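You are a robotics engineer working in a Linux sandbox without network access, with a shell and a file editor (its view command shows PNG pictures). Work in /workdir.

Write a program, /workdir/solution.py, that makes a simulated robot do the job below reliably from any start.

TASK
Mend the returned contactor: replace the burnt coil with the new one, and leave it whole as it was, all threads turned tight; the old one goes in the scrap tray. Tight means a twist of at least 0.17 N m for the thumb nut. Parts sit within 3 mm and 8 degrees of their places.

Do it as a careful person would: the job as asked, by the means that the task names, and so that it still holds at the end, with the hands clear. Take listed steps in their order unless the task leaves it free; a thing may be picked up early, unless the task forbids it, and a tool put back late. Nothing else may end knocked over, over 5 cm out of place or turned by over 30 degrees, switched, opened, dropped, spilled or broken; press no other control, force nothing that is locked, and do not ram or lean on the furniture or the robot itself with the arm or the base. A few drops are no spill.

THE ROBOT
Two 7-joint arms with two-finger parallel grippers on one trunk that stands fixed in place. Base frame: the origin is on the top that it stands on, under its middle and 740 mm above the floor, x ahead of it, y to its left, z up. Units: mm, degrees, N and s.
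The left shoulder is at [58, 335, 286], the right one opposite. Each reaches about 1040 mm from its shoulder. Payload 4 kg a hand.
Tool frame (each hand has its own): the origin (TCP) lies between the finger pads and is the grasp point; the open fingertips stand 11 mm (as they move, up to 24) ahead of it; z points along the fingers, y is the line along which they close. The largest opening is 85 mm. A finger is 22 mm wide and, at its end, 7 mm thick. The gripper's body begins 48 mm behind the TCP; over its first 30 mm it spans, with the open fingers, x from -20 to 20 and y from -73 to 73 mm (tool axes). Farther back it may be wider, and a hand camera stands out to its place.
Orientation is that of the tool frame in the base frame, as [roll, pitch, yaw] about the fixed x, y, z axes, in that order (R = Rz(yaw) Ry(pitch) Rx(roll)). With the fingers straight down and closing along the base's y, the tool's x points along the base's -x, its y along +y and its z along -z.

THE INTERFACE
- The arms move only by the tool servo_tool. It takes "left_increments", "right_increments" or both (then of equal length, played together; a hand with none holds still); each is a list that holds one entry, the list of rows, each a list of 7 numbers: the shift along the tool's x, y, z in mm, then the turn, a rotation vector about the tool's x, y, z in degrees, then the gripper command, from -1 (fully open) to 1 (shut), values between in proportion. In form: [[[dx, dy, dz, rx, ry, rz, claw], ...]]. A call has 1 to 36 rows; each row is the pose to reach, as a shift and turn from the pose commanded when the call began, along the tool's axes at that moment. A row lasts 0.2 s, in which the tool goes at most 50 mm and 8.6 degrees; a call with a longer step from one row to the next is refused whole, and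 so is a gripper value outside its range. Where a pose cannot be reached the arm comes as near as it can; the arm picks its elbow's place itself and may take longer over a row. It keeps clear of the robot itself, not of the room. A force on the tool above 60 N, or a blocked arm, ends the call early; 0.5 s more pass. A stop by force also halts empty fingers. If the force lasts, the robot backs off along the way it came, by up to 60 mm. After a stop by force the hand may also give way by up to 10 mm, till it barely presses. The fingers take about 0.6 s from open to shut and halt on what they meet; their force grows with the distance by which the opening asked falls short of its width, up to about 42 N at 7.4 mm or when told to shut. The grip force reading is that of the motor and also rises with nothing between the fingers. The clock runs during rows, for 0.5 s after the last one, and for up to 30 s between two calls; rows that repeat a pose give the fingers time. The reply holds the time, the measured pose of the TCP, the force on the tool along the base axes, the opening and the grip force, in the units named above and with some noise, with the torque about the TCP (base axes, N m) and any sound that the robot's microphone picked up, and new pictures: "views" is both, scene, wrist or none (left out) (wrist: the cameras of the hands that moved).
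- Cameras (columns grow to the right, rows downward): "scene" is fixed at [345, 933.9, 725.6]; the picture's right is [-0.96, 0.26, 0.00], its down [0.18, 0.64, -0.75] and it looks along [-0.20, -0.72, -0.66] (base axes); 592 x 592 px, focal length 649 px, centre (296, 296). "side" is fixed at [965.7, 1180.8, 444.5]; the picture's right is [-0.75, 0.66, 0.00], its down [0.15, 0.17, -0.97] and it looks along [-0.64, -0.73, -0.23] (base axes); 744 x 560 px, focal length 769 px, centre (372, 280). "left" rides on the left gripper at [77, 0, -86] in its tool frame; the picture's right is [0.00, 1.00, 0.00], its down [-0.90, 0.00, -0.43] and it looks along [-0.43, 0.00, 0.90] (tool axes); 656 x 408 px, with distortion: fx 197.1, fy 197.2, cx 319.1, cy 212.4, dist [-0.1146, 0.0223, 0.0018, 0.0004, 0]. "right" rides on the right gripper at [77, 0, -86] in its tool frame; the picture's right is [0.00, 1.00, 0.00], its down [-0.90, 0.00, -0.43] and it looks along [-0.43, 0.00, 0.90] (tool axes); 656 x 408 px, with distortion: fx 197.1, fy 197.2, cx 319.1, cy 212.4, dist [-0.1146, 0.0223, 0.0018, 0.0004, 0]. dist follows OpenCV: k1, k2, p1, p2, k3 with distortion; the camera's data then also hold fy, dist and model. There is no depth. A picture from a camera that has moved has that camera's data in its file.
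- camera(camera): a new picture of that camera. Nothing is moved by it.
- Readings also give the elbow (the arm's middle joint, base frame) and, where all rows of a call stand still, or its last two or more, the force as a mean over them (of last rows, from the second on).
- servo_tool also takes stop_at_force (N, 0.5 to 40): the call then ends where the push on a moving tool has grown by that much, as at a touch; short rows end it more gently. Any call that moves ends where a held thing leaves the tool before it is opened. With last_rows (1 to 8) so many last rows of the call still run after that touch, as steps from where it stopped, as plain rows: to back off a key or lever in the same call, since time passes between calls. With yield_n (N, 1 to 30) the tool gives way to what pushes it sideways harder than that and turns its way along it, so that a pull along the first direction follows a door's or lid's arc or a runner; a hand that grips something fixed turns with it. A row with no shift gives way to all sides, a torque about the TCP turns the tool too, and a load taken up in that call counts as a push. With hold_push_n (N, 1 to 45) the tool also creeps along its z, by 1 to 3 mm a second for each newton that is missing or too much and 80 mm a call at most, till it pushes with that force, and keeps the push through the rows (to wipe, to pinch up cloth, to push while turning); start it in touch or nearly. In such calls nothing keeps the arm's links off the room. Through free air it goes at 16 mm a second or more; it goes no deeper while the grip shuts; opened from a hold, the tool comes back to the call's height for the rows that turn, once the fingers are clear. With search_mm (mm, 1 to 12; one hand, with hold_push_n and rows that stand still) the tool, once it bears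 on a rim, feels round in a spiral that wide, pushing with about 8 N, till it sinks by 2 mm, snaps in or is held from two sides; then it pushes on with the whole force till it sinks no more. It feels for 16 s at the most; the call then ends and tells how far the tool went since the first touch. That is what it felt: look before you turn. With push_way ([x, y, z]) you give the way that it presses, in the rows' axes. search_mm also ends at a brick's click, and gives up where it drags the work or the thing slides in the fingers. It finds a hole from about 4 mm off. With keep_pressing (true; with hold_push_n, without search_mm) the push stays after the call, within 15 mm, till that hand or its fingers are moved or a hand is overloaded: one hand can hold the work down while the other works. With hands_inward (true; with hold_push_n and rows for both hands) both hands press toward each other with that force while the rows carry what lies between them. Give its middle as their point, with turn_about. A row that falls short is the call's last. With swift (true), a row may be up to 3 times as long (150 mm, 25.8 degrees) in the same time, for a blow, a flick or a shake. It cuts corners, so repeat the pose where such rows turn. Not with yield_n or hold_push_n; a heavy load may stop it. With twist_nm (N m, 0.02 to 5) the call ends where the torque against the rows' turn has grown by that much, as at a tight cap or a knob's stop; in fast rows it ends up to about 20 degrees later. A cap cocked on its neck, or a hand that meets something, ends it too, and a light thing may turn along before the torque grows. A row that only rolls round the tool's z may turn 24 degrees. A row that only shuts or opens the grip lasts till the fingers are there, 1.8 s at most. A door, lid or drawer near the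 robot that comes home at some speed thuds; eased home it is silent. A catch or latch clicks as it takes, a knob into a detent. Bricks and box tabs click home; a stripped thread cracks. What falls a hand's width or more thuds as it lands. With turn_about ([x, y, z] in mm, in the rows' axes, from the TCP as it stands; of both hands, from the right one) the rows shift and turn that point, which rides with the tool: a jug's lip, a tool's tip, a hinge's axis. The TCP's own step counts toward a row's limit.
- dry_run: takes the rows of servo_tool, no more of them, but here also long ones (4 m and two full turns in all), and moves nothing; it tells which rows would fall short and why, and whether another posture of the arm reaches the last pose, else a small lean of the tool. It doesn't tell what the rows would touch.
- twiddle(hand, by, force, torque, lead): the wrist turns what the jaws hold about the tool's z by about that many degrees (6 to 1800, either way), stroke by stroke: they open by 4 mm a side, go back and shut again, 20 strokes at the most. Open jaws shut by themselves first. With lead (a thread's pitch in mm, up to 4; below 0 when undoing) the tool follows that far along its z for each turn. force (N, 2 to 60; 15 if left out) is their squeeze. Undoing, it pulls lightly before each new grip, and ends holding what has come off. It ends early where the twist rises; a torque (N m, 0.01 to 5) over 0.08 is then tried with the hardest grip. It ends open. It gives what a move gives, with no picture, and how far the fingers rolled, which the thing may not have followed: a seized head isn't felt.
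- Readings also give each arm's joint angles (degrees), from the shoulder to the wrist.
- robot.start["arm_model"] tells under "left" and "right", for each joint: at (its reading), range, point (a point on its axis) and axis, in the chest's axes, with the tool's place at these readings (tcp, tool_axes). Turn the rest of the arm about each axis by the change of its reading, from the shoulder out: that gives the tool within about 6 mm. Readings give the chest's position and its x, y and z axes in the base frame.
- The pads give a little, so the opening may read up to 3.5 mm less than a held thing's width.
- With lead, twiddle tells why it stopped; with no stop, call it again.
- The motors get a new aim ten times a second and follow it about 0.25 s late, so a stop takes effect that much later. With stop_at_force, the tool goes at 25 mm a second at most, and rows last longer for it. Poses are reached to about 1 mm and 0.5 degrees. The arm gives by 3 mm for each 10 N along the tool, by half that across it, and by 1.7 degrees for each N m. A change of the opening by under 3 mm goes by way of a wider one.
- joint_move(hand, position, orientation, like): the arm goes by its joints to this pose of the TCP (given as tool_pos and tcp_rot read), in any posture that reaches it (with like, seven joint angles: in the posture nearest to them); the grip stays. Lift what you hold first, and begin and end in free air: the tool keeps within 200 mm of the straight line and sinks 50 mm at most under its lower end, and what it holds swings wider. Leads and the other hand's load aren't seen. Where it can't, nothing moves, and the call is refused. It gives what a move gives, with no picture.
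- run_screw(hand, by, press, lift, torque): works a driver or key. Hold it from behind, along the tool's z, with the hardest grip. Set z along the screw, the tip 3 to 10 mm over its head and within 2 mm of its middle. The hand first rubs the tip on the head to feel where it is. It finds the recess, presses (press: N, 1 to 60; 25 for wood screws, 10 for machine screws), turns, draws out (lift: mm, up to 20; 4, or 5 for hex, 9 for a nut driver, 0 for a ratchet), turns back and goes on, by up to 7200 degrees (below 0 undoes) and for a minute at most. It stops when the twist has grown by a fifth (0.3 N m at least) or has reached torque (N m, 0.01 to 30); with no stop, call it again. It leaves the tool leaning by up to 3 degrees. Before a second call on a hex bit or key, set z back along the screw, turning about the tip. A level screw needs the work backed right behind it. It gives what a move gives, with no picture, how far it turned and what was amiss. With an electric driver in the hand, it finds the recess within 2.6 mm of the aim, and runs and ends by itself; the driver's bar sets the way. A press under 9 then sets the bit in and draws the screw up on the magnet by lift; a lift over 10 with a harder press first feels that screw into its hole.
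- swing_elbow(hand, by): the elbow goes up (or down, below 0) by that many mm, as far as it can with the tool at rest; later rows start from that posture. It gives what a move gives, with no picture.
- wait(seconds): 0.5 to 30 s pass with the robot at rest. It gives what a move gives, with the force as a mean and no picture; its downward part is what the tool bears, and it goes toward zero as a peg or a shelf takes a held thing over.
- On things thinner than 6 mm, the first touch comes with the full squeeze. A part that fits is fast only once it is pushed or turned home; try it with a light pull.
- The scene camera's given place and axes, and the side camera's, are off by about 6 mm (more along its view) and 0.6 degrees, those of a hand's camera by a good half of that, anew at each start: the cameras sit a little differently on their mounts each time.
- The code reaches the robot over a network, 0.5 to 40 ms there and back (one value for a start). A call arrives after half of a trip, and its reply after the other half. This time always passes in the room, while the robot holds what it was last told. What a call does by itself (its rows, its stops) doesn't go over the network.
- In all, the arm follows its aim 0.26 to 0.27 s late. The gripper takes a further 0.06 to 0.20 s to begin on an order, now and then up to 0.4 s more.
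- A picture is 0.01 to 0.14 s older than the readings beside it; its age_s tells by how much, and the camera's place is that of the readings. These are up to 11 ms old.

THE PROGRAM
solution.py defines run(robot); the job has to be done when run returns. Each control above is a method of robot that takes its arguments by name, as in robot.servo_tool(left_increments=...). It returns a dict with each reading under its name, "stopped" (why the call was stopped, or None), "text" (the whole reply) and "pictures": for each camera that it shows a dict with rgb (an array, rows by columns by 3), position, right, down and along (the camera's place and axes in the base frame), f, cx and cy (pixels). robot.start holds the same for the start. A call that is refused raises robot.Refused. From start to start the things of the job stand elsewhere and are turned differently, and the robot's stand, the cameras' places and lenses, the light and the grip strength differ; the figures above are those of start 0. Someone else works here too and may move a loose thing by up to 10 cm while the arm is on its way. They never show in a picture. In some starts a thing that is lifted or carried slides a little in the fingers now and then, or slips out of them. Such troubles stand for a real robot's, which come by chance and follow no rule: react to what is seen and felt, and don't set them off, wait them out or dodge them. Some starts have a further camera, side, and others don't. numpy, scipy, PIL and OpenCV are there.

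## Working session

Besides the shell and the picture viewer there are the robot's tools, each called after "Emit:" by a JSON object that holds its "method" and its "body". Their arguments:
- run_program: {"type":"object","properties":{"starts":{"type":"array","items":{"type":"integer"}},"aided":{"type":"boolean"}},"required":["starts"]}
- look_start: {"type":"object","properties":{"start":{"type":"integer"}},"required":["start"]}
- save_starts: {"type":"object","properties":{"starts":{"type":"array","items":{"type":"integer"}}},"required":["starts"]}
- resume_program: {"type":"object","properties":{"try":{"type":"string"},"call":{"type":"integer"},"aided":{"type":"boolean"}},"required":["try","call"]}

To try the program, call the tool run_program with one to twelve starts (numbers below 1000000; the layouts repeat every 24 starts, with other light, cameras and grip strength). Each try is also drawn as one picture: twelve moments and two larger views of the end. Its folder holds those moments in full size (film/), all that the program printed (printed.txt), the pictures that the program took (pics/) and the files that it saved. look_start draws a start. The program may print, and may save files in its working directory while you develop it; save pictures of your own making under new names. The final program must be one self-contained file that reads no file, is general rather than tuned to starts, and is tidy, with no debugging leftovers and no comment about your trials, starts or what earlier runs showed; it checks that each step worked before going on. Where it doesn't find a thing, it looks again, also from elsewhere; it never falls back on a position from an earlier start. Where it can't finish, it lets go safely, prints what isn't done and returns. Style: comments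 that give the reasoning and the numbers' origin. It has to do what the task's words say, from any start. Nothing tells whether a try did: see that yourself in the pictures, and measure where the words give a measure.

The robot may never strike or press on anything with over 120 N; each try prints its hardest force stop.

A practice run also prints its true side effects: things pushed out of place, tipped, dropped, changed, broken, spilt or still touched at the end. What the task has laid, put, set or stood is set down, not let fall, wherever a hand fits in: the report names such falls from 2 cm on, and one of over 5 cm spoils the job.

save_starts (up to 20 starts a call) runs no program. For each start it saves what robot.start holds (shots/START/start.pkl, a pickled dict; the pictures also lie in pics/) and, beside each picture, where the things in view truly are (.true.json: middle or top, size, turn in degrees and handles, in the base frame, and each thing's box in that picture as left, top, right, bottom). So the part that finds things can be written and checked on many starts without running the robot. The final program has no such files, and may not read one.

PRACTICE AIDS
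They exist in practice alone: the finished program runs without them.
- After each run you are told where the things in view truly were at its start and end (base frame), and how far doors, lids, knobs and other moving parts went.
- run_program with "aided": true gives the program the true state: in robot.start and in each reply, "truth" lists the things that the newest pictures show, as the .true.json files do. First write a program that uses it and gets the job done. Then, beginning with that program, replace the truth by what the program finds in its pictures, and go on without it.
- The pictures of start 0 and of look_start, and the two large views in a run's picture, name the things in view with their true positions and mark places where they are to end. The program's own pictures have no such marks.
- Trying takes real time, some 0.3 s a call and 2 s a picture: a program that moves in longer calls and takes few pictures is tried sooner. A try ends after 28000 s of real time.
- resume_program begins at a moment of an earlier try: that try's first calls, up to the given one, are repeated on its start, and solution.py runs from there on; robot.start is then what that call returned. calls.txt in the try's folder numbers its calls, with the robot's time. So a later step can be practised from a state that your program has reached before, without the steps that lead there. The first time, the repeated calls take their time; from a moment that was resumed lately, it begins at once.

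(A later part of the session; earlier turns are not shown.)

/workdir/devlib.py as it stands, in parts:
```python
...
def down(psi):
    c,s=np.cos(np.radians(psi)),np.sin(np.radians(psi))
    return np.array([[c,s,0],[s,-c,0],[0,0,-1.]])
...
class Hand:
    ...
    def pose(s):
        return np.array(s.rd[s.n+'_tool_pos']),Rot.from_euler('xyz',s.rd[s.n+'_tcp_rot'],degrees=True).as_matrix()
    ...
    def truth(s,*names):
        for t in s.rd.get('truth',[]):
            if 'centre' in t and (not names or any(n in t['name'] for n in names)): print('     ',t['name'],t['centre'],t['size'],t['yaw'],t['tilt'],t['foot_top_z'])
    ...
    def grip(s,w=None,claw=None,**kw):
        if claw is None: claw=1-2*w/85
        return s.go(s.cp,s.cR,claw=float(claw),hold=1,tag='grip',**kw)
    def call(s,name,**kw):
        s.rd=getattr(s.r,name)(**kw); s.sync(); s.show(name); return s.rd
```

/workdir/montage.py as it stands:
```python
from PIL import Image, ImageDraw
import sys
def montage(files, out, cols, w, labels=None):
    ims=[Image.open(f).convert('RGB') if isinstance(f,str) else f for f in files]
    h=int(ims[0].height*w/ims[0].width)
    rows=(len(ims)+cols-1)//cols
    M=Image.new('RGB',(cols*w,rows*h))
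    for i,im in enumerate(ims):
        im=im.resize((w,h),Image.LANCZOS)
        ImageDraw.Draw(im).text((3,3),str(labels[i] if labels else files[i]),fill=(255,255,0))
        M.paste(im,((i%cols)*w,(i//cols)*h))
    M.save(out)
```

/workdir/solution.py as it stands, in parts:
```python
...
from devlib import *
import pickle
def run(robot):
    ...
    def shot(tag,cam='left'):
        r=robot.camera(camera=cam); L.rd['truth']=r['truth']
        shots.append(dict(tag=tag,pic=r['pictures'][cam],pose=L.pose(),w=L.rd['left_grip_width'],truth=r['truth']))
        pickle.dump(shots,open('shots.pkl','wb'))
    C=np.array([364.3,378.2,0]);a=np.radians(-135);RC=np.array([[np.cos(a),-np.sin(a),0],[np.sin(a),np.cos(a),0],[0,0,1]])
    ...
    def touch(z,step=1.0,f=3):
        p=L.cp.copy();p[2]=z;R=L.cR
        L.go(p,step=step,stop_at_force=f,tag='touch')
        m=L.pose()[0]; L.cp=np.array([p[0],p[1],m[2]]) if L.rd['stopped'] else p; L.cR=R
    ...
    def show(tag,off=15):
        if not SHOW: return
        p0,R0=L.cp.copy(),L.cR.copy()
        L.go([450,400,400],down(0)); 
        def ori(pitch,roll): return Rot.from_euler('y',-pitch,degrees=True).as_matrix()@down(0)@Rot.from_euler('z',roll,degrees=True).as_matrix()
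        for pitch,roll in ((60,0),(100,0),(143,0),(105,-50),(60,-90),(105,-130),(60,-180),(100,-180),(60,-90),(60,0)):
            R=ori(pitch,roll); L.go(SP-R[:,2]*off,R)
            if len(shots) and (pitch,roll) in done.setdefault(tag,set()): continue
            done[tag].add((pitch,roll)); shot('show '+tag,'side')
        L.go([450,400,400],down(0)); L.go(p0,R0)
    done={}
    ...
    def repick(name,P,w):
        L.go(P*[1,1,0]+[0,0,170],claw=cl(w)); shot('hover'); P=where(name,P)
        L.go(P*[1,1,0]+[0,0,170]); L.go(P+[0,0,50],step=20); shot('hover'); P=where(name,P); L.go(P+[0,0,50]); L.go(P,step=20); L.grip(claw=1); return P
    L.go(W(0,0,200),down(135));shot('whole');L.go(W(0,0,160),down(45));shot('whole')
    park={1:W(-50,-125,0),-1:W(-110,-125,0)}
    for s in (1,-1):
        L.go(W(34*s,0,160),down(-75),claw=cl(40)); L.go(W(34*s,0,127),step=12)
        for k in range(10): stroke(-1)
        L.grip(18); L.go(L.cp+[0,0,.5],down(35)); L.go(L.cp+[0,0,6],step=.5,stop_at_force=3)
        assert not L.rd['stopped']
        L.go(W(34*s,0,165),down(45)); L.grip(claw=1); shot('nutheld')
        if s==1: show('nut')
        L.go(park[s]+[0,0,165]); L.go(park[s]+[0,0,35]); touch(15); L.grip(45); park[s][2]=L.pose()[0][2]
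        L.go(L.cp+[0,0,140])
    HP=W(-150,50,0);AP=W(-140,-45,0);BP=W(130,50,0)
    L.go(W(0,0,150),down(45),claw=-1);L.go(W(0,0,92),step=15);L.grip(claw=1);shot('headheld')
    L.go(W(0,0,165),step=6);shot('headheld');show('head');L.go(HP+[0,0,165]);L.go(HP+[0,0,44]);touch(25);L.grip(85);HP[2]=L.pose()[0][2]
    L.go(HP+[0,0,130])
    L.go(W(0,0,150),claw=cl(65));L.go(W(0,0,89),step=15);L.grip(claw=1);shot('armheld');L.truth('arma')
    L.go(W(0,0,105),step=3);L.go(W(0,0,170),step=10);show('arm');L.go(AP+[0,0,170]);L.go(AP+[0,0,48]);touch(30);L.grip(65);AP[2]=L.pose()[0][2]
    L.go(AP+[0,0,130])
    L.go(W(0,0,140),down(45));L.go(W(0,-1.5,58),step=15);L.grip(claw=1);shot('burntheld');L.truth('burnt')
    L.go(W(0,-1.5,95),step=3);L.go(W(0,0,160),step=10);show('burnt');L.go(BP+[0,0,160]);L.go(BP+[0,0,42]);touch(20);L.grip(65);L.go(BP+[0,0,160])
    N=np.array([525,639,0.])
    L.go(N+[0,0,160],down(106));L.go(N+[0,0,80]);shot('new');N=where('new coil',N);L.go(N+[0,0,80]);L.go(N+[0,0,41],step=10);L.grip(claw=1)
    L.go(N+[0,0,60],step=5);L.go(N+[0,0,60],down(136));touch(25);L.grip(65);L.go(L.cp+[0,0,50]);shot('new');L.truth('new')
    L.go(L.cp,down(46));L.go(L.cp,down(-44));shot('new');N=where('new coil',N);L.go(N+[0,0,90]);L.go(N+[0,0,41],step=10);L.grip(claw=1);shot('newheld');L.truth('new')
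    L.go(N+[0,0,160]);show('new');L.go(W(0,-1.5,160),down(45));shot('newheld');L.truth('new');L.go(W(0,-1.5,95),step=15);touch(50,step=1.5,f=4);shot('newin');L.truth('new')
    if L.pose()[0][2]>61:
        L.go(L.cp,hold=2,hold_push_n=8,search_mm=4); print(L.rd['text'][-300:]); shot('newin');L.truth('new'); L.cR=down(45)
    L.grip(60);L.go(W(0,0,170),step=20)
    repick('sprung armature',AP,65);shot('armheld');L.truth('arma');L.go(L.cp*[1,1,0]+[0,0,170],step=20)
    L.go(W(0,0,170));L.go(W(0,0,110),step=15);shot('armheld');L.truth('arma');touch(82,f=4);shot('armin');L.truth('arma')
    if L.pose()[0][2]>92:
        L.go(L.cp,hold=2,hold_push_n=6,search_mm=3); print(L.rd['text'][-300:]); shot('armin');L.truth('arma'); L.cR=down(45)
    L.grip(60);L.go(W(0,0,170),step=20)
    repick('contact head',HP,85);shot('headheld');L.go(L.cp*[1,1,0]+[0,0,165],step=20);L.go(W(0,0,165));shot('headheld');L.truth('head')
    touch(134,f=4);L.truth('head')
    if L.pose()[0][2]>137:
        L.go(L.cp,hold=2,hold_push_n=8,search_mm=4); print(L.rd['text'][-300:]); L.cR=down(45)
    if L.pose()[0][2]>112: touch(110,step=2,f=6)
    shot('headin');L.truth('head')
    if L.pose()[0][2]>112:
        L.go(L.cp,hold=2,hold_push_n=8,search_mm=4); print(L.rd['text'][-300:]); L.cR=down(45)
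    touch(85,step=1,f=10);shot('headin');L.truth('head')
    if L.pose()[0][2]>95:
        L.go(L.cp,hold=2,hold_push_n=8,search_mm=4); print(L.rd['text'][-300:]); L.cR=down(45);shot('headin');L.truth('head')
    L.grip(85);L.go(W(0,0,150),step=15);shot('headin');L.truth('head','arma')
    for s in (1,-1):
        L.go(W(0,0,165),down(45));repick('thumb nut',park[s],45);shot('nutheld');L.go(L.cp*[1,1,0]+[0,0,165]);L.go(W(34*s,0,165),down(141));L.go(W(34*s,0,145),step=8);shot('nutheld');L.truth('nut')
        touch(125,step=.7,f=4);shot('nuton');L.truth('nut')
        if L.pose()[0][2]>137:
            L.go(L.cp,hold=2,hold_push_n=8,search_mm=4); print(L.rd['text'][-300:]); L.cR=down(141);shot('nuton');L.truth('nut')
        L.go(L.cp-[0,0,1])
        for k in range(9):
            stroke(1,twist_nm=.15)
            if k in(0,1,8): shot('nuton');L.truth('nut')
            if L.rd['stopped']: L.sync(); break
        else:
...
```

```bash
cd /workdir; f(){ sed -n "$2p" runs/014_start$1/printed.txt | sed -E 's/ q \[[^]]*\]//; s/\(left hand\)//; s/\[[0-9.]+, [0-9.]+, [0-9.]+\] (-?[0-9.]+ [0-9]+ \[)/\1/' | grep -v -E "^(chest|right_|left joints|the left|stopped|[0-9a-z_ ,.:-]*\]$)" | cut -c1-175; }; echo 78; f 78 100,200
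```

```text
78
      new coil [364.0, 379.0, 143.0] -135.0 0 [127.0, 160.0]
go t 277.9 p [364.1, 378.5, 95.4] [179.9, 0.0, 44.8] F [-0.5, 0.3, -1.4] T [0.01, 0.02, 0.02] w 44.9 37.5  
touch t 283.8 p [363.1, 378.4, 57.1] [179.8, 0.0, 44.8] F [0.7, -0.2, 0.2] T [-0.03, 0.0, 0.0] w 44.9 38.4 stopped in row 27 : the force on the tool changed by as muc 
      new coil [363.0, 379.0, 42.0] -135.0 0 [25.0, 58.0]
grip t 285.1 p [363.1, 378.4, 57.1] [179.8, 0.0, 44.9] F [0.1, -1.4, -0.1] T [0.03, -0.01, -0.01] w 59.8 0.2  
go t 287.1 p [363.8, 377.2, 170.1] [179.8, 0.0, 44.9] F [0.7, 0.0, 0.3] T [-0.04, -0.01, -0.01] w 59.8 0.1  
go t 288.7 p [432.0, 511.0, 167.3] [180.0, 0.0, 44.9] F [-0.1, -0.5, -0.1] T [-0.01, -0.01, 0.03] w 65.3 0.0  
where sprung armature [432.0, 509.0, 21.0] -135.0 [ 0.5 -0.   0. ]
go t 289.7 p [432.1, 510.9, 167.6] [180.0, -0.1, 44.9] F [-0.4, -0.8, 0.5] T [-0.02, -0.03, -0.01] w 65.3 0.1  
go t 291.2 p [432.1, 509.1, 95.2] [180.0, -0.1, 44.9] F [-0.5, -0.2, 0.2] T [-0.01, -0.01, -0.01] w 65.3 0.0  
where sprung armature [432.0, 509.0, 21.0] -135.0 [ 0.5 -0.   0. ]
go t 292.1 p [432.1, 509.2, 95.3] [180.0, -0.1, 44.9] F [-0.5, -0.2, 1.2] T [-0.02, 0.0, -0.03] w 65.3 0.0  
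go t 293.5 p [432.0, 508.8, 45.0] [180.0, -0.1, 44.9] F [-0.5, 0.6, -0.8] T [0.0, -0.02, 0.0] w 65.3 0.1  
grip t 294.8 p [432.0, 508.8, 45.1] [180.0, -0.1, 44.9] F [-0.3, -0.3, -0.2] T [0.01, -0.04, -0.02] w 46.2 37.7  
      sprung armature [432.0, 509.0, 21.0] -135.0 0 [0.0, 42.0]
go t 296.9 p [430.8, 508.7, 170.2] [180.0, -0.1, 44.9] F [0.3, 0.6, -1.3] T [0.02, 0.0, 0.0] w 46.2 37.5  
go t 298.4 p [364.0, 377.5, 169.7] [-180.0, 0.0, 45.0] F [-1.1, 0.8, -1.7] T [-0.01, 0.02, 0.05] w 46.2 37.3  
go t 300.0 p [363.5, 378.0, 111.2] [-180.0, 0.0, 44.9] F [0.6, 0.3, -0.1] T [-0.02, -0.01, 0.0] w 46.2 37.4  
      sprung armature [364.0, 378.0, 87.0] -135.0 0 [66.0, 108.0]
touch t 304.4 p [364.7, 378.5, 94.1] [-180.0, -0.1, 44.9] F [-1.0, -0.2, 0.7] T [0.0, 0.0, -0.01] w 46.2 38.0 stopped in row 19 : the force on the tool changed by as muc 
      sprung armature [365.0, 379.0, 70.0] -135.0 0 [49.0, 91.0]
go t 310.9 p [363.5, 375.8, 94.4] [179.4, -0.9, 45.6] F [1.9, 1.0, 0.2] T [0.06, -0.04, -0.05] w 46.2 37.9 stopped in row 3 : it sank and bears again, or is held from {'the le
[290.0, -200.0]
      sprung armature [364.0, 376.0, 70.0] -134.0 1 [49.0, 92.0]
grip t 312.3 p [363.5, 375.7, 94.3] [179.4, -0.9, 45.6] F [-0.6, 0.0, 0.1] T [0.02, 0.02, 0.0] w 60.0 0.0  
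go t 313.8 p [364.2, 376.5, 169.3] [179.4, -1.0, 45.6] F [0.3, 0.3, -0.2] T [0.0, 0.03, 0.0] w 60.0 0.0  
go t 315.3 p [503.2, 449.0, 172.4] [179.4, -0.7, 45.5] F [0.5, -0.4, 0.2] T [0.01, -0.03, 0.0] w 84.9 0.2  
where contact head [506.0, 450.0, 23.0] -135.0 [0.3 1.1 0. ]
go t 316.2 p [502.9, 448.9, 172.7] [179.3, -0.8, 45.6] F [-0.5, 0.0, 0.4] T [0.02, 0.02, 0.0] w 84.9 0.1  
go t 318.0 p [506.0, 449.4, 89.7] [179.4, -0.8, 45.6] F [0.1, 0.4, -0.2] T [0.0, -0.03, -0.01] w 84.9 0.1  
where contact head [506.0, 450.0, 23.0] -135.0 [0.3 1.1 0. ]
go t 318.9 p [506.0, 449.5, 90.1] [179.3, -0.8, 45.6] F [-0.5, -1.0, 0.2] T [0.03, 0.0, 0.0] w 84.9 0.0  
go t 320.2 p [505.8, 449.6, 39.5] [179.4, -0.8, 45.6] F [-0.4, 0.1, 0.9] T [0.01, 0.01, 0.01] w 84.9 0.1  
grip t 322.1 p [505.9, 449.6, 39.7] [179.3, -0.8, 45.6] F [-0.5, -0.2, 0.8] T [0.09, 0.08, 0.0] w 56.0 37.8  
go t 324.2 p [503.4, 450.6, 167.5] [179.3, -0.8, 45.6] F [-0.6, 0.0, -1.2] T [0.0, 0.01, 0.01] w 56.0 37.6  
go t 325.7 p [361.8, 379.2, 164.6] [179.3, -0.8, 45.6] F [0.1, 0.1, -1.0] T [0.0, -0.02, 0.02] w 56.0 37.8  
      contact head [363.0, 380.0, 148.0] -135.0 0 [125.0, 171.0]
touch t 332.7 p [363.7, 377.5, 134.1] [179.3, -0.8, 45.5] F [-0.2, 0.1, -1.6] T [-0.02, 0.02, 0.01] w 56.0 37.7  
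      contact head [364.0, 378.0, 117.0] -135.0 0 [94.0, 140.0]
touch t 335.8 p [364.2, 377.8, 109.9] [179.4, -0.8, 45.5] F [0.7, 0.3, -2.2] T [0.0, 0.0, -0.01] w 56.0 37.6  
      contact head [365.0, 378.0, 93.0] -135.0 0 [70.0, 116.0]
touch t 338.7 p [365.0, 378.0, 103.7] [179.3, -0.8, 45.6] F [0.4, 0.0, 0.9] T [0.02, -0.02, -0.01] w 56.0 36.9 stopped in row 12 : the force on the tool changed by as muc 
      contact head [365.0, 378.0, 87.0] -135.0 0 [64.0, 110.0]
go t 343.3 p [362.5, 377.0, 95.7] [179.4, -0.8, 45.6] F [0.6, 1.0, 1.0] T [0.04, 0.03, 0.03] w 56.0 37.6 stopped in row 3 : it sank and bears again, or is held from {'the left
      contact head [363.0, 378.0, 79.0] -135.0 0 [56.0, 102.0]
grip t 344.7 p [362.5, 377.0, 95.6] [179.4, -0.8, 45.5] F [0.5, -0.5, 0.5] T [0.0, 0.0, -0.01] w 85.3 0.0  
go t 346.2 p [363.4, 379.5, 150.1] [179.3, -0.9, 45.6] F [-0.4, -0.4, -0.5] T [-0.02, 0.0, 0.01] w 85.3 0.1  
      contact head [363.0, 378.0, 79.0] -135.0 0 [56.0, 102.0]
go t 347.1 p [362.8, 378.6, 164.4] [179.4, -0.8, 45.6] F [-0.4, -0.3, 0.6] T [0.01, 0.01, 0.0] w 85.3 0.1  
go t 348.6 p [309.4, 500.9, 168.6] [179.3, -0.8, 45.6] F [-0.6, -0.6, 0.7] T [0.01, -0.01, 0.0] w 45.1 0.2  
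where thumb nut [312.0, 502.0, 9.0] 6.0 [0.7 0.1 0. ]
go t 349.6 p [309.5, 500.6, 168.7] [179.4, -0.9, 45.6] F [-0.1, -0.2, 0.0] T [0.03, -0.06, 0.0] w 45.1 0.1  
go t 351.3 p [309.3, 501.8, 75.5] [179.4, -0.8, 45.5] F [0.5, 0.0, -0.3] T [-0.03, 0.0, 0.0] w 45.1 0.1  
where thumb nut [312.0, 502.0, 9.0] 6.0 [0.7 0.1 0. ]
go t 352.3 p [309.2, 501.7, 75.3] [179.4, -0.8, 45.6] F [-0.6, 0.5, -0.1] T [0.01, -0.01, 0.03] w 45.1 0.0  
go t 353.6 p [311.4, 501.5, 24.9] [179.4, -0.8, 45.6] F [-0.3, 1.2, 0.1] T [-0.02, 0.02, -0.02] w 45.1 0.0  
grip t 354.9 p [311.5, 501.6, 24.9] [179.4, -0.8, 45.6] F [0.0, -0.3, 0.9] T [-0.01, 0.01, -0.01] w 24.7 38.0  
go t 356.5 p [308.1, 502.1, 163.8] [179.4, -0.8, 45.6] F [0.6, -0.1, 0.0] T [0.0, 0.0, 0.02] w 24.7 37.7  
go t 359.6 p [340.5, 354.6, 165.4] [179.5, 0.7, 141.3] F [-1.0, 0.6, -0.4] T [0.03, 0.0, 0.02] w 24.7 37.8  
go t 360.9 p [340.0, 353.7, 144.5] [179.4, 0.7, 141.7] F [-0.1, -0.4, 0.3] T [-0.01, 0.05, 0.01] w 24.7 37.3  
      thumb nut [354.0, 545.0, 9.0] 23.0 0 [0.0, 17.0]
      thumb nut [340.0, 354.0, 128.0] 103.0 2 [119.0, 137.0]
touch t 363.8 p [339.7, 355.0, 138.7] [179.5, 0.8, 141.7] F [0.0, -0.6, -0.8] T [-0.04, 0.0, 0.01] w 24.7 37.8 stopped in row 11 : the force on the tool changed by as muc 
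      thumb nut [354.0, 545.0, 9.0] 23.0 0 [0.0, 17.0]
      thumb nut [339.0, 355.0, 123.0] 103.0 2 [114.0, 132.0]
go t 367.6 p [340.4, 353.6, 132.7] [179.6, 0.7, 141.6] F [-0.3, -0.5, 1.1] T [0.02, -0.01, 0.0] w 24.7 37.4 stopped in row 3 : it sank and bears again, or is held from {'the l
 [360.0, -40.0]
      thumb nut [354.0, 545.0, 9.0] 23.0 0 [0.0, 17.0]
      thumb nut [340.0, 354.0, 116.0] 103.0 0 [108.0, 125.0]
go t 368.6 p [340.4, 353.6, 132.7] [179.6, 0.7, 141.6] F [-1.0, 0.1, 3.4] T [-0.02, 0.02, 0.0] w 24.7 37.0  
rows t 375.4 p [340.5, 353.8, 131.2] [179.4, 0.9, 141.9] F [-0.3, 0.6, 0.6] T [-0.05, -0.01, 0.02] w 34.2 0.1  
      thumb nut [354.0, 545.0, 9.0] 23.0 0 [0.0, 17.0]
      thumb nut [340.0, 354.0, 116.0] -109.0 0 [107.0, 124.0]
rows t 382.3 p [341.3, 352.8, 130.3] [179.3, 0.7, 141.7] F [0.2, -0.5, 0.2] T [0.06, 0.05, 0.0] w 34.2 0.1  
      thumb nut [354.0, 545.0, 9.0] 23.0 0 [0.0, 17.0]
      thumb nut [341.0, 354.0, 115.0] 38.0 0 [107.0, 124.0]
rows t 389.0 p [340.3, 353.2, 130.1] [179.5, 0.9, 141.7] F [0.6, -0.5, 0.3] T [0.03, 0.02, 0.01] w 34.2 0.1  
rows t 395.7 p [340.3, 353.2, 129.3] [179.4, 0.7, 141.9] F [-1.2, -0.6, -0.9] T [-0.02, -0.03, 0.0] w 34.2 0.0  
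rows t 402.4 p [340.4, 354.2, 129.3] [179.3, 1.0, 141.7] F [0.0, 0.3, -0.1] T [-0.02, 0.0, 0.0] w 33.8 0.1  
rows t 408.9 p [340.6, 352.9, 128.4] [179.4, 1.0, 141.8] F [-0.1, -0.8, 0.1] T [-0.04, 0.01, 0.0] w 34.7 0.0  
rows t 415.4 p [341.2, 354.0, 127.7] [179.3, 0.7, 141.9] F [0.2, 0.4, -0.8] T [0.02, 0.01, 0.03] w 33.8 0.0  
rows t 422.2 p [340.7, 354.0, 126.9] [179.5, 0.9, 141.9] F [-1.2, 0.0, -0.4] T [0.01, -0.03, -0.03] w 33.8 0.1  
rows t 429.1 p [340.8, 353.5, 126.1] [179.5, 0.9, 141.8] F [-1.1, 0.2, -0.1] T [-0.03, 0.01, 0.0] w 34.4 0.0  
      thumb nut [354.0, 545.0, 9.0] 23.0 0 [0.0, 17.0]
      thumb nut [341.0, 354.0, 111.0] -51.0 0 [103.0, 120.0]
grip t 430.4 p [341.1, 353.8, 126.2] [179.5, 0.9, 141.7] F [0.4, 0.9, -0.3] T [-0.02, -0.01, -0.01] w 24.2 22.5  
rows t 432.9 p [339.8, 353.5, 126.3] [179.4, -0.5, 51.4] F [0.5, -0.6, 0.5] T [-0.03, 0.01, -0.06] w 23.2 18.7 stopped in row 8 : the torque grew by the amount asked; the 
      thumb nut [354.0, 545.0, 9.0] 23.0 0 [0.0, 17.0]
```

```bash
cd /workdir; f(){ sed -n "$2p" runs/014_start$1/printed.txt | sed -E 's/ q \[[^]]*\]//; s/\(left hand\)//; s/\[[0-9.]+, [0-9.]+, [0-9.]+\] (-?[0-9.]+ [0-9]+ \[)/\1/' | grep -v -E "^(chest|right_|left joints|the left|stopped|[0-9a-z_ ,.:-]*\]$)" | cut -c1-150; }; echo 126; f 126 158,222; echo 174; f 174 108,120;  f 174 154,163
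```

```text
126
grip t 354.6 p [313.0, 501.3, 26.8] [-179.9, 0.0, 44.9] F [0.2, 0.9, 0.2] T [0.01, 0.0, -0.02] w 23.3 37.4  
go t 356.2 p [311.2, 503.3, 166.0] [-179.9, 0.0, 44.9] F [1.4, 0.0, 0.3] T [0.0, 0.02, 0.0] w 23.3 38.5  
go t 359.4 p [339.1, 354.5, 165.0] [-179.7, -0.1, 140.6] F [0.0, 1.0, 0.0] T [-0.01, 0.02, 0.03] w 23.3 37.9  
go t 360.7 p [339.7, 355.4, 145.3] [-179.8, -0.1, 141.1] F [0.5, -0.1, -0.7] T [-0.01, -0.02, -0.02] w 23.3 38.0  
      thumb nut [354.0, 544.0, 9.0] 14.0 0 [0.0, 17.0]
      thumb nut [340.0, 355.0, 127.0] 73.0 1 [118.0, 136.0]
touch t 363.0 p [340.9, 354.7, 140.7] [-179.7, -0.1, 141.1] F [0.4, 0.4, -0.4] T [-0.06, 0.01, 0.01] w 23.3 38.3 stopped in row 9 : the force on the t
      thumb nut [354.0, 544.0, 9.0] 14.0 0 [0.0, 17.0]
      thumb nut [341.0, 355.0, 122.0] 73.0 1 [114.0, 131.0]
go t 380.8 p [337.8, 351.1, 133.8] [179.6, -0.2, 140.7] F [2.0, 2.6, 9.7] T [0.0, -0.07, 0.07] w 23.3 37.7  {'the left tool went since the first touch
      thumb nut [354.0, 544.0, 9.0] 14.0 0 [0.0, 17.0]
      thumb nut [338.0, 351.0, 117.0] 73.0 2 [108.0, 126.0]
go t 381.9 p [337.9, 351.4, 133.8] [179.6, -0.2, 140.7] F [2.9, 2.1, 9.7] T [-0.01, 0.01, 0.02] w 23.3 38.0  
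rows t 389.3 p [335.1, 350.2, 128.3] [-179.9, -0.5, 140.9] F [0.9, 1.2, 0.0] T [-0.02, 0.07, -0.01] w 34.8 1.1  
      thumb nut [354.0, 544.0, 9.0] 14.0 0 [0.0, 17.0]
      thumb nut [340.0, 354.0, 116.0] -66.0 0 [108.0, 125.0]
rows t 396.1 p [335.4, 350.2, 127.8] [179.9, -0.5, 140.8] F [0.9, 1.0, 1.3] T [0.04, -0.02, -0.01] w 34.5 0.6  
      thumb nut [354.0, 544.0, 9.0] 14.0 0 [0.0, 17.0]
      thumb nut [339.0, 354.0, 116.0] 125.0 0 [107.0, 124.0]
rows t 403.1 p [335.1, 350.6, 126.6] [179.9, -0.4, 140.9] F [0.4, 0.5, 0.2] T [0.03, 0.03, 0.0] w 34.5 0.3  
rows t 410.9 p [335.3, 350.7, 126.5] [-179.9, -0.5, 140.7] F [0.7, 1.5, 0.6] T [0.06, -0.02, -0.02] w 34.8 1.1  
rows t 418.0 p [335.6, 350.6, 125.9] [-179.8, -0.6, 140.8] F [0.9, 0.9, 0.5] T [-0.01, -0.06, -0.01] w 34.8 0.8  
rows t 426.4 p [335.5, 350.7, 125.2] [-180.0, -0.6, 141.0] F [-1.1, 0.3, 2.8] T [0.0, -0.03, -0.01] w 34.3 0.3  
rows t 428.4 p [338.2, 353.4, 126.4] [-180.0, -0.8, 103.6] F [1.3, 1.9, 0.2] T [-0.06, 0.04, 0.01] w 24.7 22.2 stopped in row 3 : the torque grew by t
      thumb nut [354.0, 544.0, 9.0] 14.0 0 [0.0, 17.0]
      thumb nut [338.0, 353.0, 114.0] 149.0 1 [105.0, 123.0]
grip t 429.4 p [338.4, 353.7, 126.4] [-179.9, -0.7, 103.6] F [1.2, 1.5, -0.2] T [-0.09, 0.1, -0.02] w 24.7 37.0  
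tight t 430.4 p [338.3, 353.3, 126.4] [180.0, -0.8, 100.7] F [0.4, 2.8, 1.1] T [0.02, -0.03, 0.03] w 24.7 36.9  
tight t 431.4 p [338.4, 353.4, 126.4] [-179.9, -0.9, 97.5] F [0.6, 1.5, -0.4] T [-0.07, 0.03, 0.05] w 24.7 37.5  
tight t 432.3 p [338.3, 353.2, 126.4] [180.0, -1.0, 94.3] F [1.8, 2.8, 0.1] T [0.05, -0.01, 0.02] w 24.7 37.1  
tight t 433.3 p [338.5, 353.4, 126.4] [-179.9, -0.9, 91.5] F [0.6, 1.4, -0.2] T [-0.01, 0.06, 0.02] w 24.7 36.7  
tight t 434.2 p [338.5, 353.2, 126.4] [-179.9, -1.0, 88.6] F [2.2, 2.4, 0.1] T [0.08, 0.01, 0.06] w 24.7 36.9  
tight t 435.2 p [338.5, 353.3, 126.4] [-179.9, -0.9, 85.4] F [3.3, 1.3, 0.1] T [0.03, -0.03, 0.01] w 24.7 37.2  
tight t 436.1 p [338.4, 353.2, 126.4] [-179.9, -1.0, 82.3] F [2.1, 1.9, -0.1] T [0.05, -0.03, 0.04] w 24.7 36.8  
tight t 437.1 p [338.4, 353.2, 126.4] [-179.9, -0.9, 79.6] F [2.2, 1.4, -0.1] T [0.05, -0.04, 0.04] w 24.7 37.1  
tight t 438.1 p [338.3, 353.0, 126.4] [-179.9, -1.0, 76.5] F [1.3, 2.8, 0.8] T [0.04, 0.0, 0.03] w 24.7 36.7  
tight t 439.0 p [338.5, 353.2, 126.4] [-179.9, -0.9, 73.3] F [3.3, 1.1, -1.2] T [0.06, -0.03, 0.01] w 24.7 36.6  
tight t 440.0 p [338.8, 353.8, 126.1] [-179.7, -0.6, 70.5] F [1.1, 1.9, -0.1] T [0.09, 0.04, 0.05] w 24.7 36.7  
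tight t 440.9 p [338.7, 353.5, 126.1] [-179.6, -0.8, 67.6] F [1.4, 2.4, 1.6] T [0.07, -0.02, 0.02] w 24.7 36.4  
tight t 441.9 p [338.6, 353.0, 126.2] [-179.7, -1.0, 64.3] F [1.9, 1.2, -0.7] T [0.09, -0.05, 0.02] w 24.7 36.5  
tight t 442.9 p [338.7, 353.1, 126.2] [-179.7, -0.9, 61.6] F [1.5, 2.4, 0.5] T [0.03, 0.02, 0.07] w 24.7 37.1  
tight t 443.8 p [338.7, 353.6, 126.2] [-179.7, -0.8, 58.5] F [1.9, 0.5, -0.9] T [-0.02, 0.03, -0.02] w 24.7 36.7  
tight t 444.8 p [338.8, 353.3, 126.2] [-179.6, -0.8, 55.4] F [3.4, 0.5, -0.2] T [0.07, 0.03, 0.06] w 24.7 36.5  
tight t 445.8 p [338.9, 353.5, 126.2] [-179.6, -0.7, 52.5] F [3.4, 0.9, -2.3] T [0.04, -0.09, 0.04] w 24.7 36.5  
tight t 446.7 p [338.9, 353.6, 126.2] [-179.6, -0.7, 49.2] F [3.5, 1.1, -0.2] T [0.0, 0.04, 0.06] w 24.7 36.8  
tight t 447.7 p [339.0, 353.2, 126.2] [-179.4, -0.8, 46.5] F [2.3, 2.5, 0.6] T [0.07, 0.02, 0.03] w 24.7 37.1  
tight t 448.6 p [339.1, 353.5, 126.1] [-179.5, -0.7, 43.5] F [2.7, 0.7, 0.1] T [0.01, 0.0, 0.05] w 24.7 36.8  
tight t 449.6 p [338.9, 353.3, 126.1] [-179.5, -0.8, 40.5] F [2.7, 1.5, -0.7] T [0.08, -0.04, 0.06] w 24.7 36.6  
tight t 450.6 p [339.2, 353.7, 126.1] [-179.5, -0.5, 37.3] F [2.5, 1.0, -1.8] T [0.02, -0.05, 0.07] w 24.7 36.2  
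tight t 451.5 p [338.9, 353.3, 126.1] [-179.4, -0.7, 34.6] F [3.3, 0.7, -0.3] T [0.08, -0.05, 0.04] w 24.7 36.5  
tight t 452.5 p [338.9, 353.3, 126.1] [-179.4, -0.6, 31.4] F [3.4, 1.3, -3.6] T [0.09, -0.08, 0.0] w 24.7 36.5  
tight t 453.5 p [339.2, 353.2, 126.1] [-179.3, -0.6, 28.6] F [2.9, 2.5, -0.7] T [-0.04, -0.1, 0.04] w 24.7 36.9  
grip t 455.5 p [339.6, 353.7, 126.0] [-179.4, -0.4, 28.6] F [0.1, 0.2, 0.6] T [0.01, -0.02, 0.03] w 40.3 0.1  
go t 456.5 p [338.5, 352.5, 166.0] [-179.4, -0.5, 28.6] F [0.1, -0.1, -0.6] T [0.01, 0.01, 0.02] w 40.3 0.0  
      thumb nut [354.0, 544.0, 9.0] 14.0 0 [0.0, 17.0]
      thumb nut [339.0, 354.0, 113.0] 74.0 0 [105.0, 122.0]
go t 457.9 p [364.3, 377.9, 165.1] [179.9, 0.1, 44.8] F [-0.1, -0.2, -1.0] T [0.02, 0.02, 0.0] w 40.3 0.0  
go t 459.7 p [353.5, 545.5, 169.7] [179.9, 0.1, 44.8] F [-0.1, 0.1, 0.0] T [0.01, -0.03, 0.04] w 45.6 0.2  
where thumb nut [354.0, 544.0, 9.0] 14.0 [ 0.3 -0.4  0. ]
174
go t 298.5 p [429.8, 509.2, 170.3] [-180.0, -0.1, 45.0] F [0.7, -0.7, -0.9] T [-0.02, 0.01, -0.02] w 65.2 0.0  
go t 300.0 p [430.4, 509.1, 95.3] [-180.0, 0.0, 45.0] F [-0.4, 0.1, -0.2] T [0.0, -0.01, 0.02] w 65.2 0.1  
where sprung armature [431.0, 509.0, 21.0] -135.0 [-0.5 -0.   0. ]
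go t 301.1 p [430.5, 509.2, 95.6] [-180.0, -0.1, 45.0] F [-0.4, 0.4, -0.6] T [0.03, -0.01, -0.01] w 65.2 0.1  
go t 302.4 p [431.4, 507.7, 45.5] [-180.0, -0.1, 45.0] F [-0.4, -0.4, 0.0] T [0.01, -0.01, -0.01] w 65.2 0.0  
grip t 304.3 p [431.2, 507.8, 45.5] [-180.0, -0.1, 45.0] F [-0.2, 0.6, 0.2] T [0.01, -0.01, 0.0] w 46.2 35.8  
      sprung armature [431.0, 508.0, 21.0] -135.0 1 [0.0, 43.0]
go t 307.3 p [430.6, 508.8, 170.6] [-179.9, -0.2, 45.0] F [0.1, -0.8, 0.3] T [-0.03, -0.03, -0.01] w 0.1 30.1 stopped in row 8 : the held thing left t
go t 308.8 p [364.1, 377.1, 169.6] [-179.9, -0.3, 44.9] F [0.5, 0.0, 0.4] T [0.03, 0.01, 0.04] w 0.1 29.8  
go t 310.4 p [364.2, 377.9, 109.6] [-179.9, -0.2, 45.0] F [0.0, -0.1, -0.3] T [0.04, 0.01, 0.01] w 0.1 29.9  
      sprung armature [397.0, 542.0, 21.0] -138.0 180 [0.0, 42.0]
touch t 316.8 p [363.5, 378.5, 82.1] [-179.9, -0.2, 45.0] F [-0.5, -0.3, -0.5] T [-0.03, -0.03, -0.05] w 0.1 29.3  
      sprung armature [397.0, 542.0, 21.0] -138.0 180 [0.0, 42.0]
go t 357.5 p [310.4, 502.7, 171.1] [180.0, -0.3, 44.9] F [-0.4, 0.9, 0.3] T [0.03, 0.0, 0.02] w 45.2 0.0  
go t 359.3 p [312.5, 502.8, 75.0] [180.0, -0.3, 44.9] F [-1.2, -0.1, 0.8] T [-0.01, 0.05, 0.01] w 45.2 0.1  
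where thumb nut [312.0, 503.0, 9.0] -14.0 [0.7 1.1 0. ]
go t 360.3 p [312.4, 502.9, 75.3] [180.0, -0.3, 44.9] F [-0.7, -0.2, 0.0] T [0.03, 0.03, 0.02] w 45.2 0.0  
go t 361.7 p [311.5, 502.8, 25.2] [180.0, -0.3, 44.9] F [-0.4, 0.1, 0.2] T [-0.02, -0.01, 0.01] w 45.2 0.0  
grip t 363.1 p [311.5, 502.8, 25.2] [180.0, -0.3, 44.9] F [0.1, 0.0, -0.7] T [-0.01, -0.02, -0.01] w 23.9 37.2  
go t 364.7 p [309.7, 502.0, 165.0] [180.0, -0.3, 44.9] F [0.4, 0.1, -0.7] T [-0.02, -0.01, 0.01] w 23.9 36.8  
go t 366.9 p [326.4, 416.1, 165.6] [179.6, -0.4, 100.8] F [0.3, 0.2, -0.3] T [0.01, -0.01, 0.0] w 0.0 26.6 stopped in row 9 : the held thing left the 
go t 369.5 p [339.9, 353.9, 144.3] [179.7, -0.4, 100.8] F [-1.1, -0.5, 0.2] T [-0.01, 0.0, 0.0] w 0.0 26.4  
      thumb nut [354.0, 544.0, 9.0] -10.0 0 [0.0, 17.0]
```

```bash
cd /workdir; python3 - <<'E'
import pickle,glob,os,cv2
# convert the surviving shot files to small files
for f in glob.glob('runs/*/shots.pkl'):
    d=os.path.dirname(f)+'/keep'; os.makedirs(d,exist_ok=True)
    for i,s in enumerate(pickle.load(open(f,'rb'))):
        s['pic']['rgb']=cv2.imencode('.png',s['pic']['rgb'])[1]
        pickle.dump(s,open(f'{d}/{i:03d}.pkl','wb'))
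    os.remove(f)
s=open('solution.py').read()
s=s.replace("""        shots.append(dict(tag=tag,pic=r['pictures'][cam],pose=L.pose(),w=L.rd['left_grip_width'],truth=r['truth']))
        pickle.dump(shots,open('shots.pkl','wb'))""","""        pic=dict(r['pictures'][cam]); pic['rgb']=cv2.imencode('.png',pic['rgb'])[1]; os.makedirs('keep',exist_ok=True)
        pickle.dump(dict(tag=tag,pic=pic,pose=L.pose(),w=L.rd['left_grip_width'],truth=r['truth']),open(f'keep/{len(shots):03d}.pkl','wb')); shots.append(tag)
    go0=L.go
    def go(*a,**k):
        r=go0(*a,**k)
        if r['stopped'] and 'held thing' in r['stopped']:
            print('DROP',r.get('heard')); robot.wait(seconds=2); shot('drop'); shot('drop','scene'); shot('drop','side'); L.truth('coil','head','nut','arma')
            for t in L.rd['truth']:
                if 'centre' in t and t['tilt']>20 and t['centre'][2]>0 and 'leaf' not in t['name']:
                    P=np.array(t['centre'],float); go0(L.cp*[1,1,0]+[0,0,170],claw=-1); go0(P*[1,1,0]+[0,0,170]); go0(P+[0,0,90],down(45)); shot('tipped'); go0(L.cp,down(135)); shot('tipped')
            raise SystemExit
        return r
    L.go=go""")
s=s.replace("import pickle","import pickle,cv2")
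s=s.replace("p0,R0=L.cp.copy(),L.cR.copy()","p0,R0=L.cp.copy(),L.cR.copy(); q0=L.rd['left_joint angles']; c0=L.claw; L.grip(claw=1)")
s=s.replace("L.go([450,400,400],down(0)); L.go(p0,R0)","L.go([450,400,400],down(0)); L.call('joint_move',hand='left',position=[450,400,400],orientation=[180,0,0],like=[-20,15,0,90,0,75,0]); L.go(p0,R0)")
s=s.replace("L.go(P,step=20); L.grip(claw=1)","L.go(P,step=20); L.grip(w-24 if w<80 else 52)")
s=s.replace("L.go(W(34*s,0,165),down(45)); L.grip(claw=1); shot","L.go(W(34*s,0,165),down(45)); shot").replace("L.grip(18); L.go(L.cp+[0,0,.5]","L.grip(21); L.go(L.cp+[0,0,.5]")
s=s.replace("L.go(W(0,0,92),step=15);L.grip(claw=1)","shot('nonuts');L.go(W(0,0,92),step=15);L.grip(52)").replace("L.go(W(0,0,89),step=15);L.grip(claw=1)","shot('arm');L.go(W(0,0,89),step=15);L.grip(42)").replace("L.go(W(0,-1.5,58),step=15);L.grip(claw=1)","shot('burnt');L.go(W(0,-1.5,58),step=15);L.grip(41)")
s=s.replace("step=10);L.grip(claw=1)","step=10);L.grip(41)")
s=s.replace("    N=np.array([525,639,0.])","""    L.go(W(0,0,160));L.go(W(0,0,125),down(135));shot('empty');L.go(W(0,0,125),down(45));shot('empty');L.go(W(0,0,70),step=15);shot('empty');L.go(W(0,0,160))
    if SHOW: L.go(W(0,0,125),down(-45));shot('empty');L.go(W(0,0,160),down(45))
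    N=np.array([525,639,0.])""")
# stop after the head is back on and the nuts are over their studs
i=s.index("        touch(125,step=.7"); s=s[:i]+"""        L.go(W(34*s,0,165));L.go(park[s]*[1,1,0]+[0,0,165],down(45));L.go(park[s]+[0,0,8],step=30);touch(15);L.grip(45);L.go(L.cp+[0,0,140])
"""
s=s.replace("if L.pose()[0][2]>92:","if L.pose()[0][2]>AP[2]+52:").replace("if L.pose()[0][2]>95:","if L.pose()[0][2]>HP[2]+59:")
open('solution.py','w').write(s)
E
cat > sv.py <<'E'
import sys,pickle,glob,cv2
from montage import *
def load(run,i):
    s=pickle.load(open(glob.glob(f'/workdir/runs/{run}*/keep')[0]+f'/{i:03d}.pkl','rb')); s['pic']['rgb']=cv2.imdecode(s['pic']['rgb'],1); return s
def tags(run): return [pickle.load(open(f,'rb'))['tag'] for f in sorted(glob.glob(glob.glob(f'/workdir/runs/{run}*/keep')[0]+'/*.pkl'))]
if __name__=='__main__':
    if len(sys.argv)==2: print(' '.join(f'{i}:{t}' for i,t in enumerate(tags(sys.argv[1])))); sys.exit()
    I=[int(i) for i in sys.argv[2].split(',')]
    box=tuple(map(int,sys.argv[3:7])); S=[load(sys.argv[1],i) for i in I]
    montage([Image.fromarray(s['pic']['rgb']).crop(box) for s in S],'pics/m.png',int(sys.argv[8]),int(sys.argv[7]),[f"{i} {s['tag']}" for i,s in zip(I,S)])
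E
python3 -m py_compile solution.py; grep -n "grip(claw=1)" solution.py | cut -c1-120
```

```text
40:        p0,R0=L.cp.copy(),L.cR.copy(); q0=L.rd['left_joint angles']; c0=L.claw; L.grip(claw=1)
```

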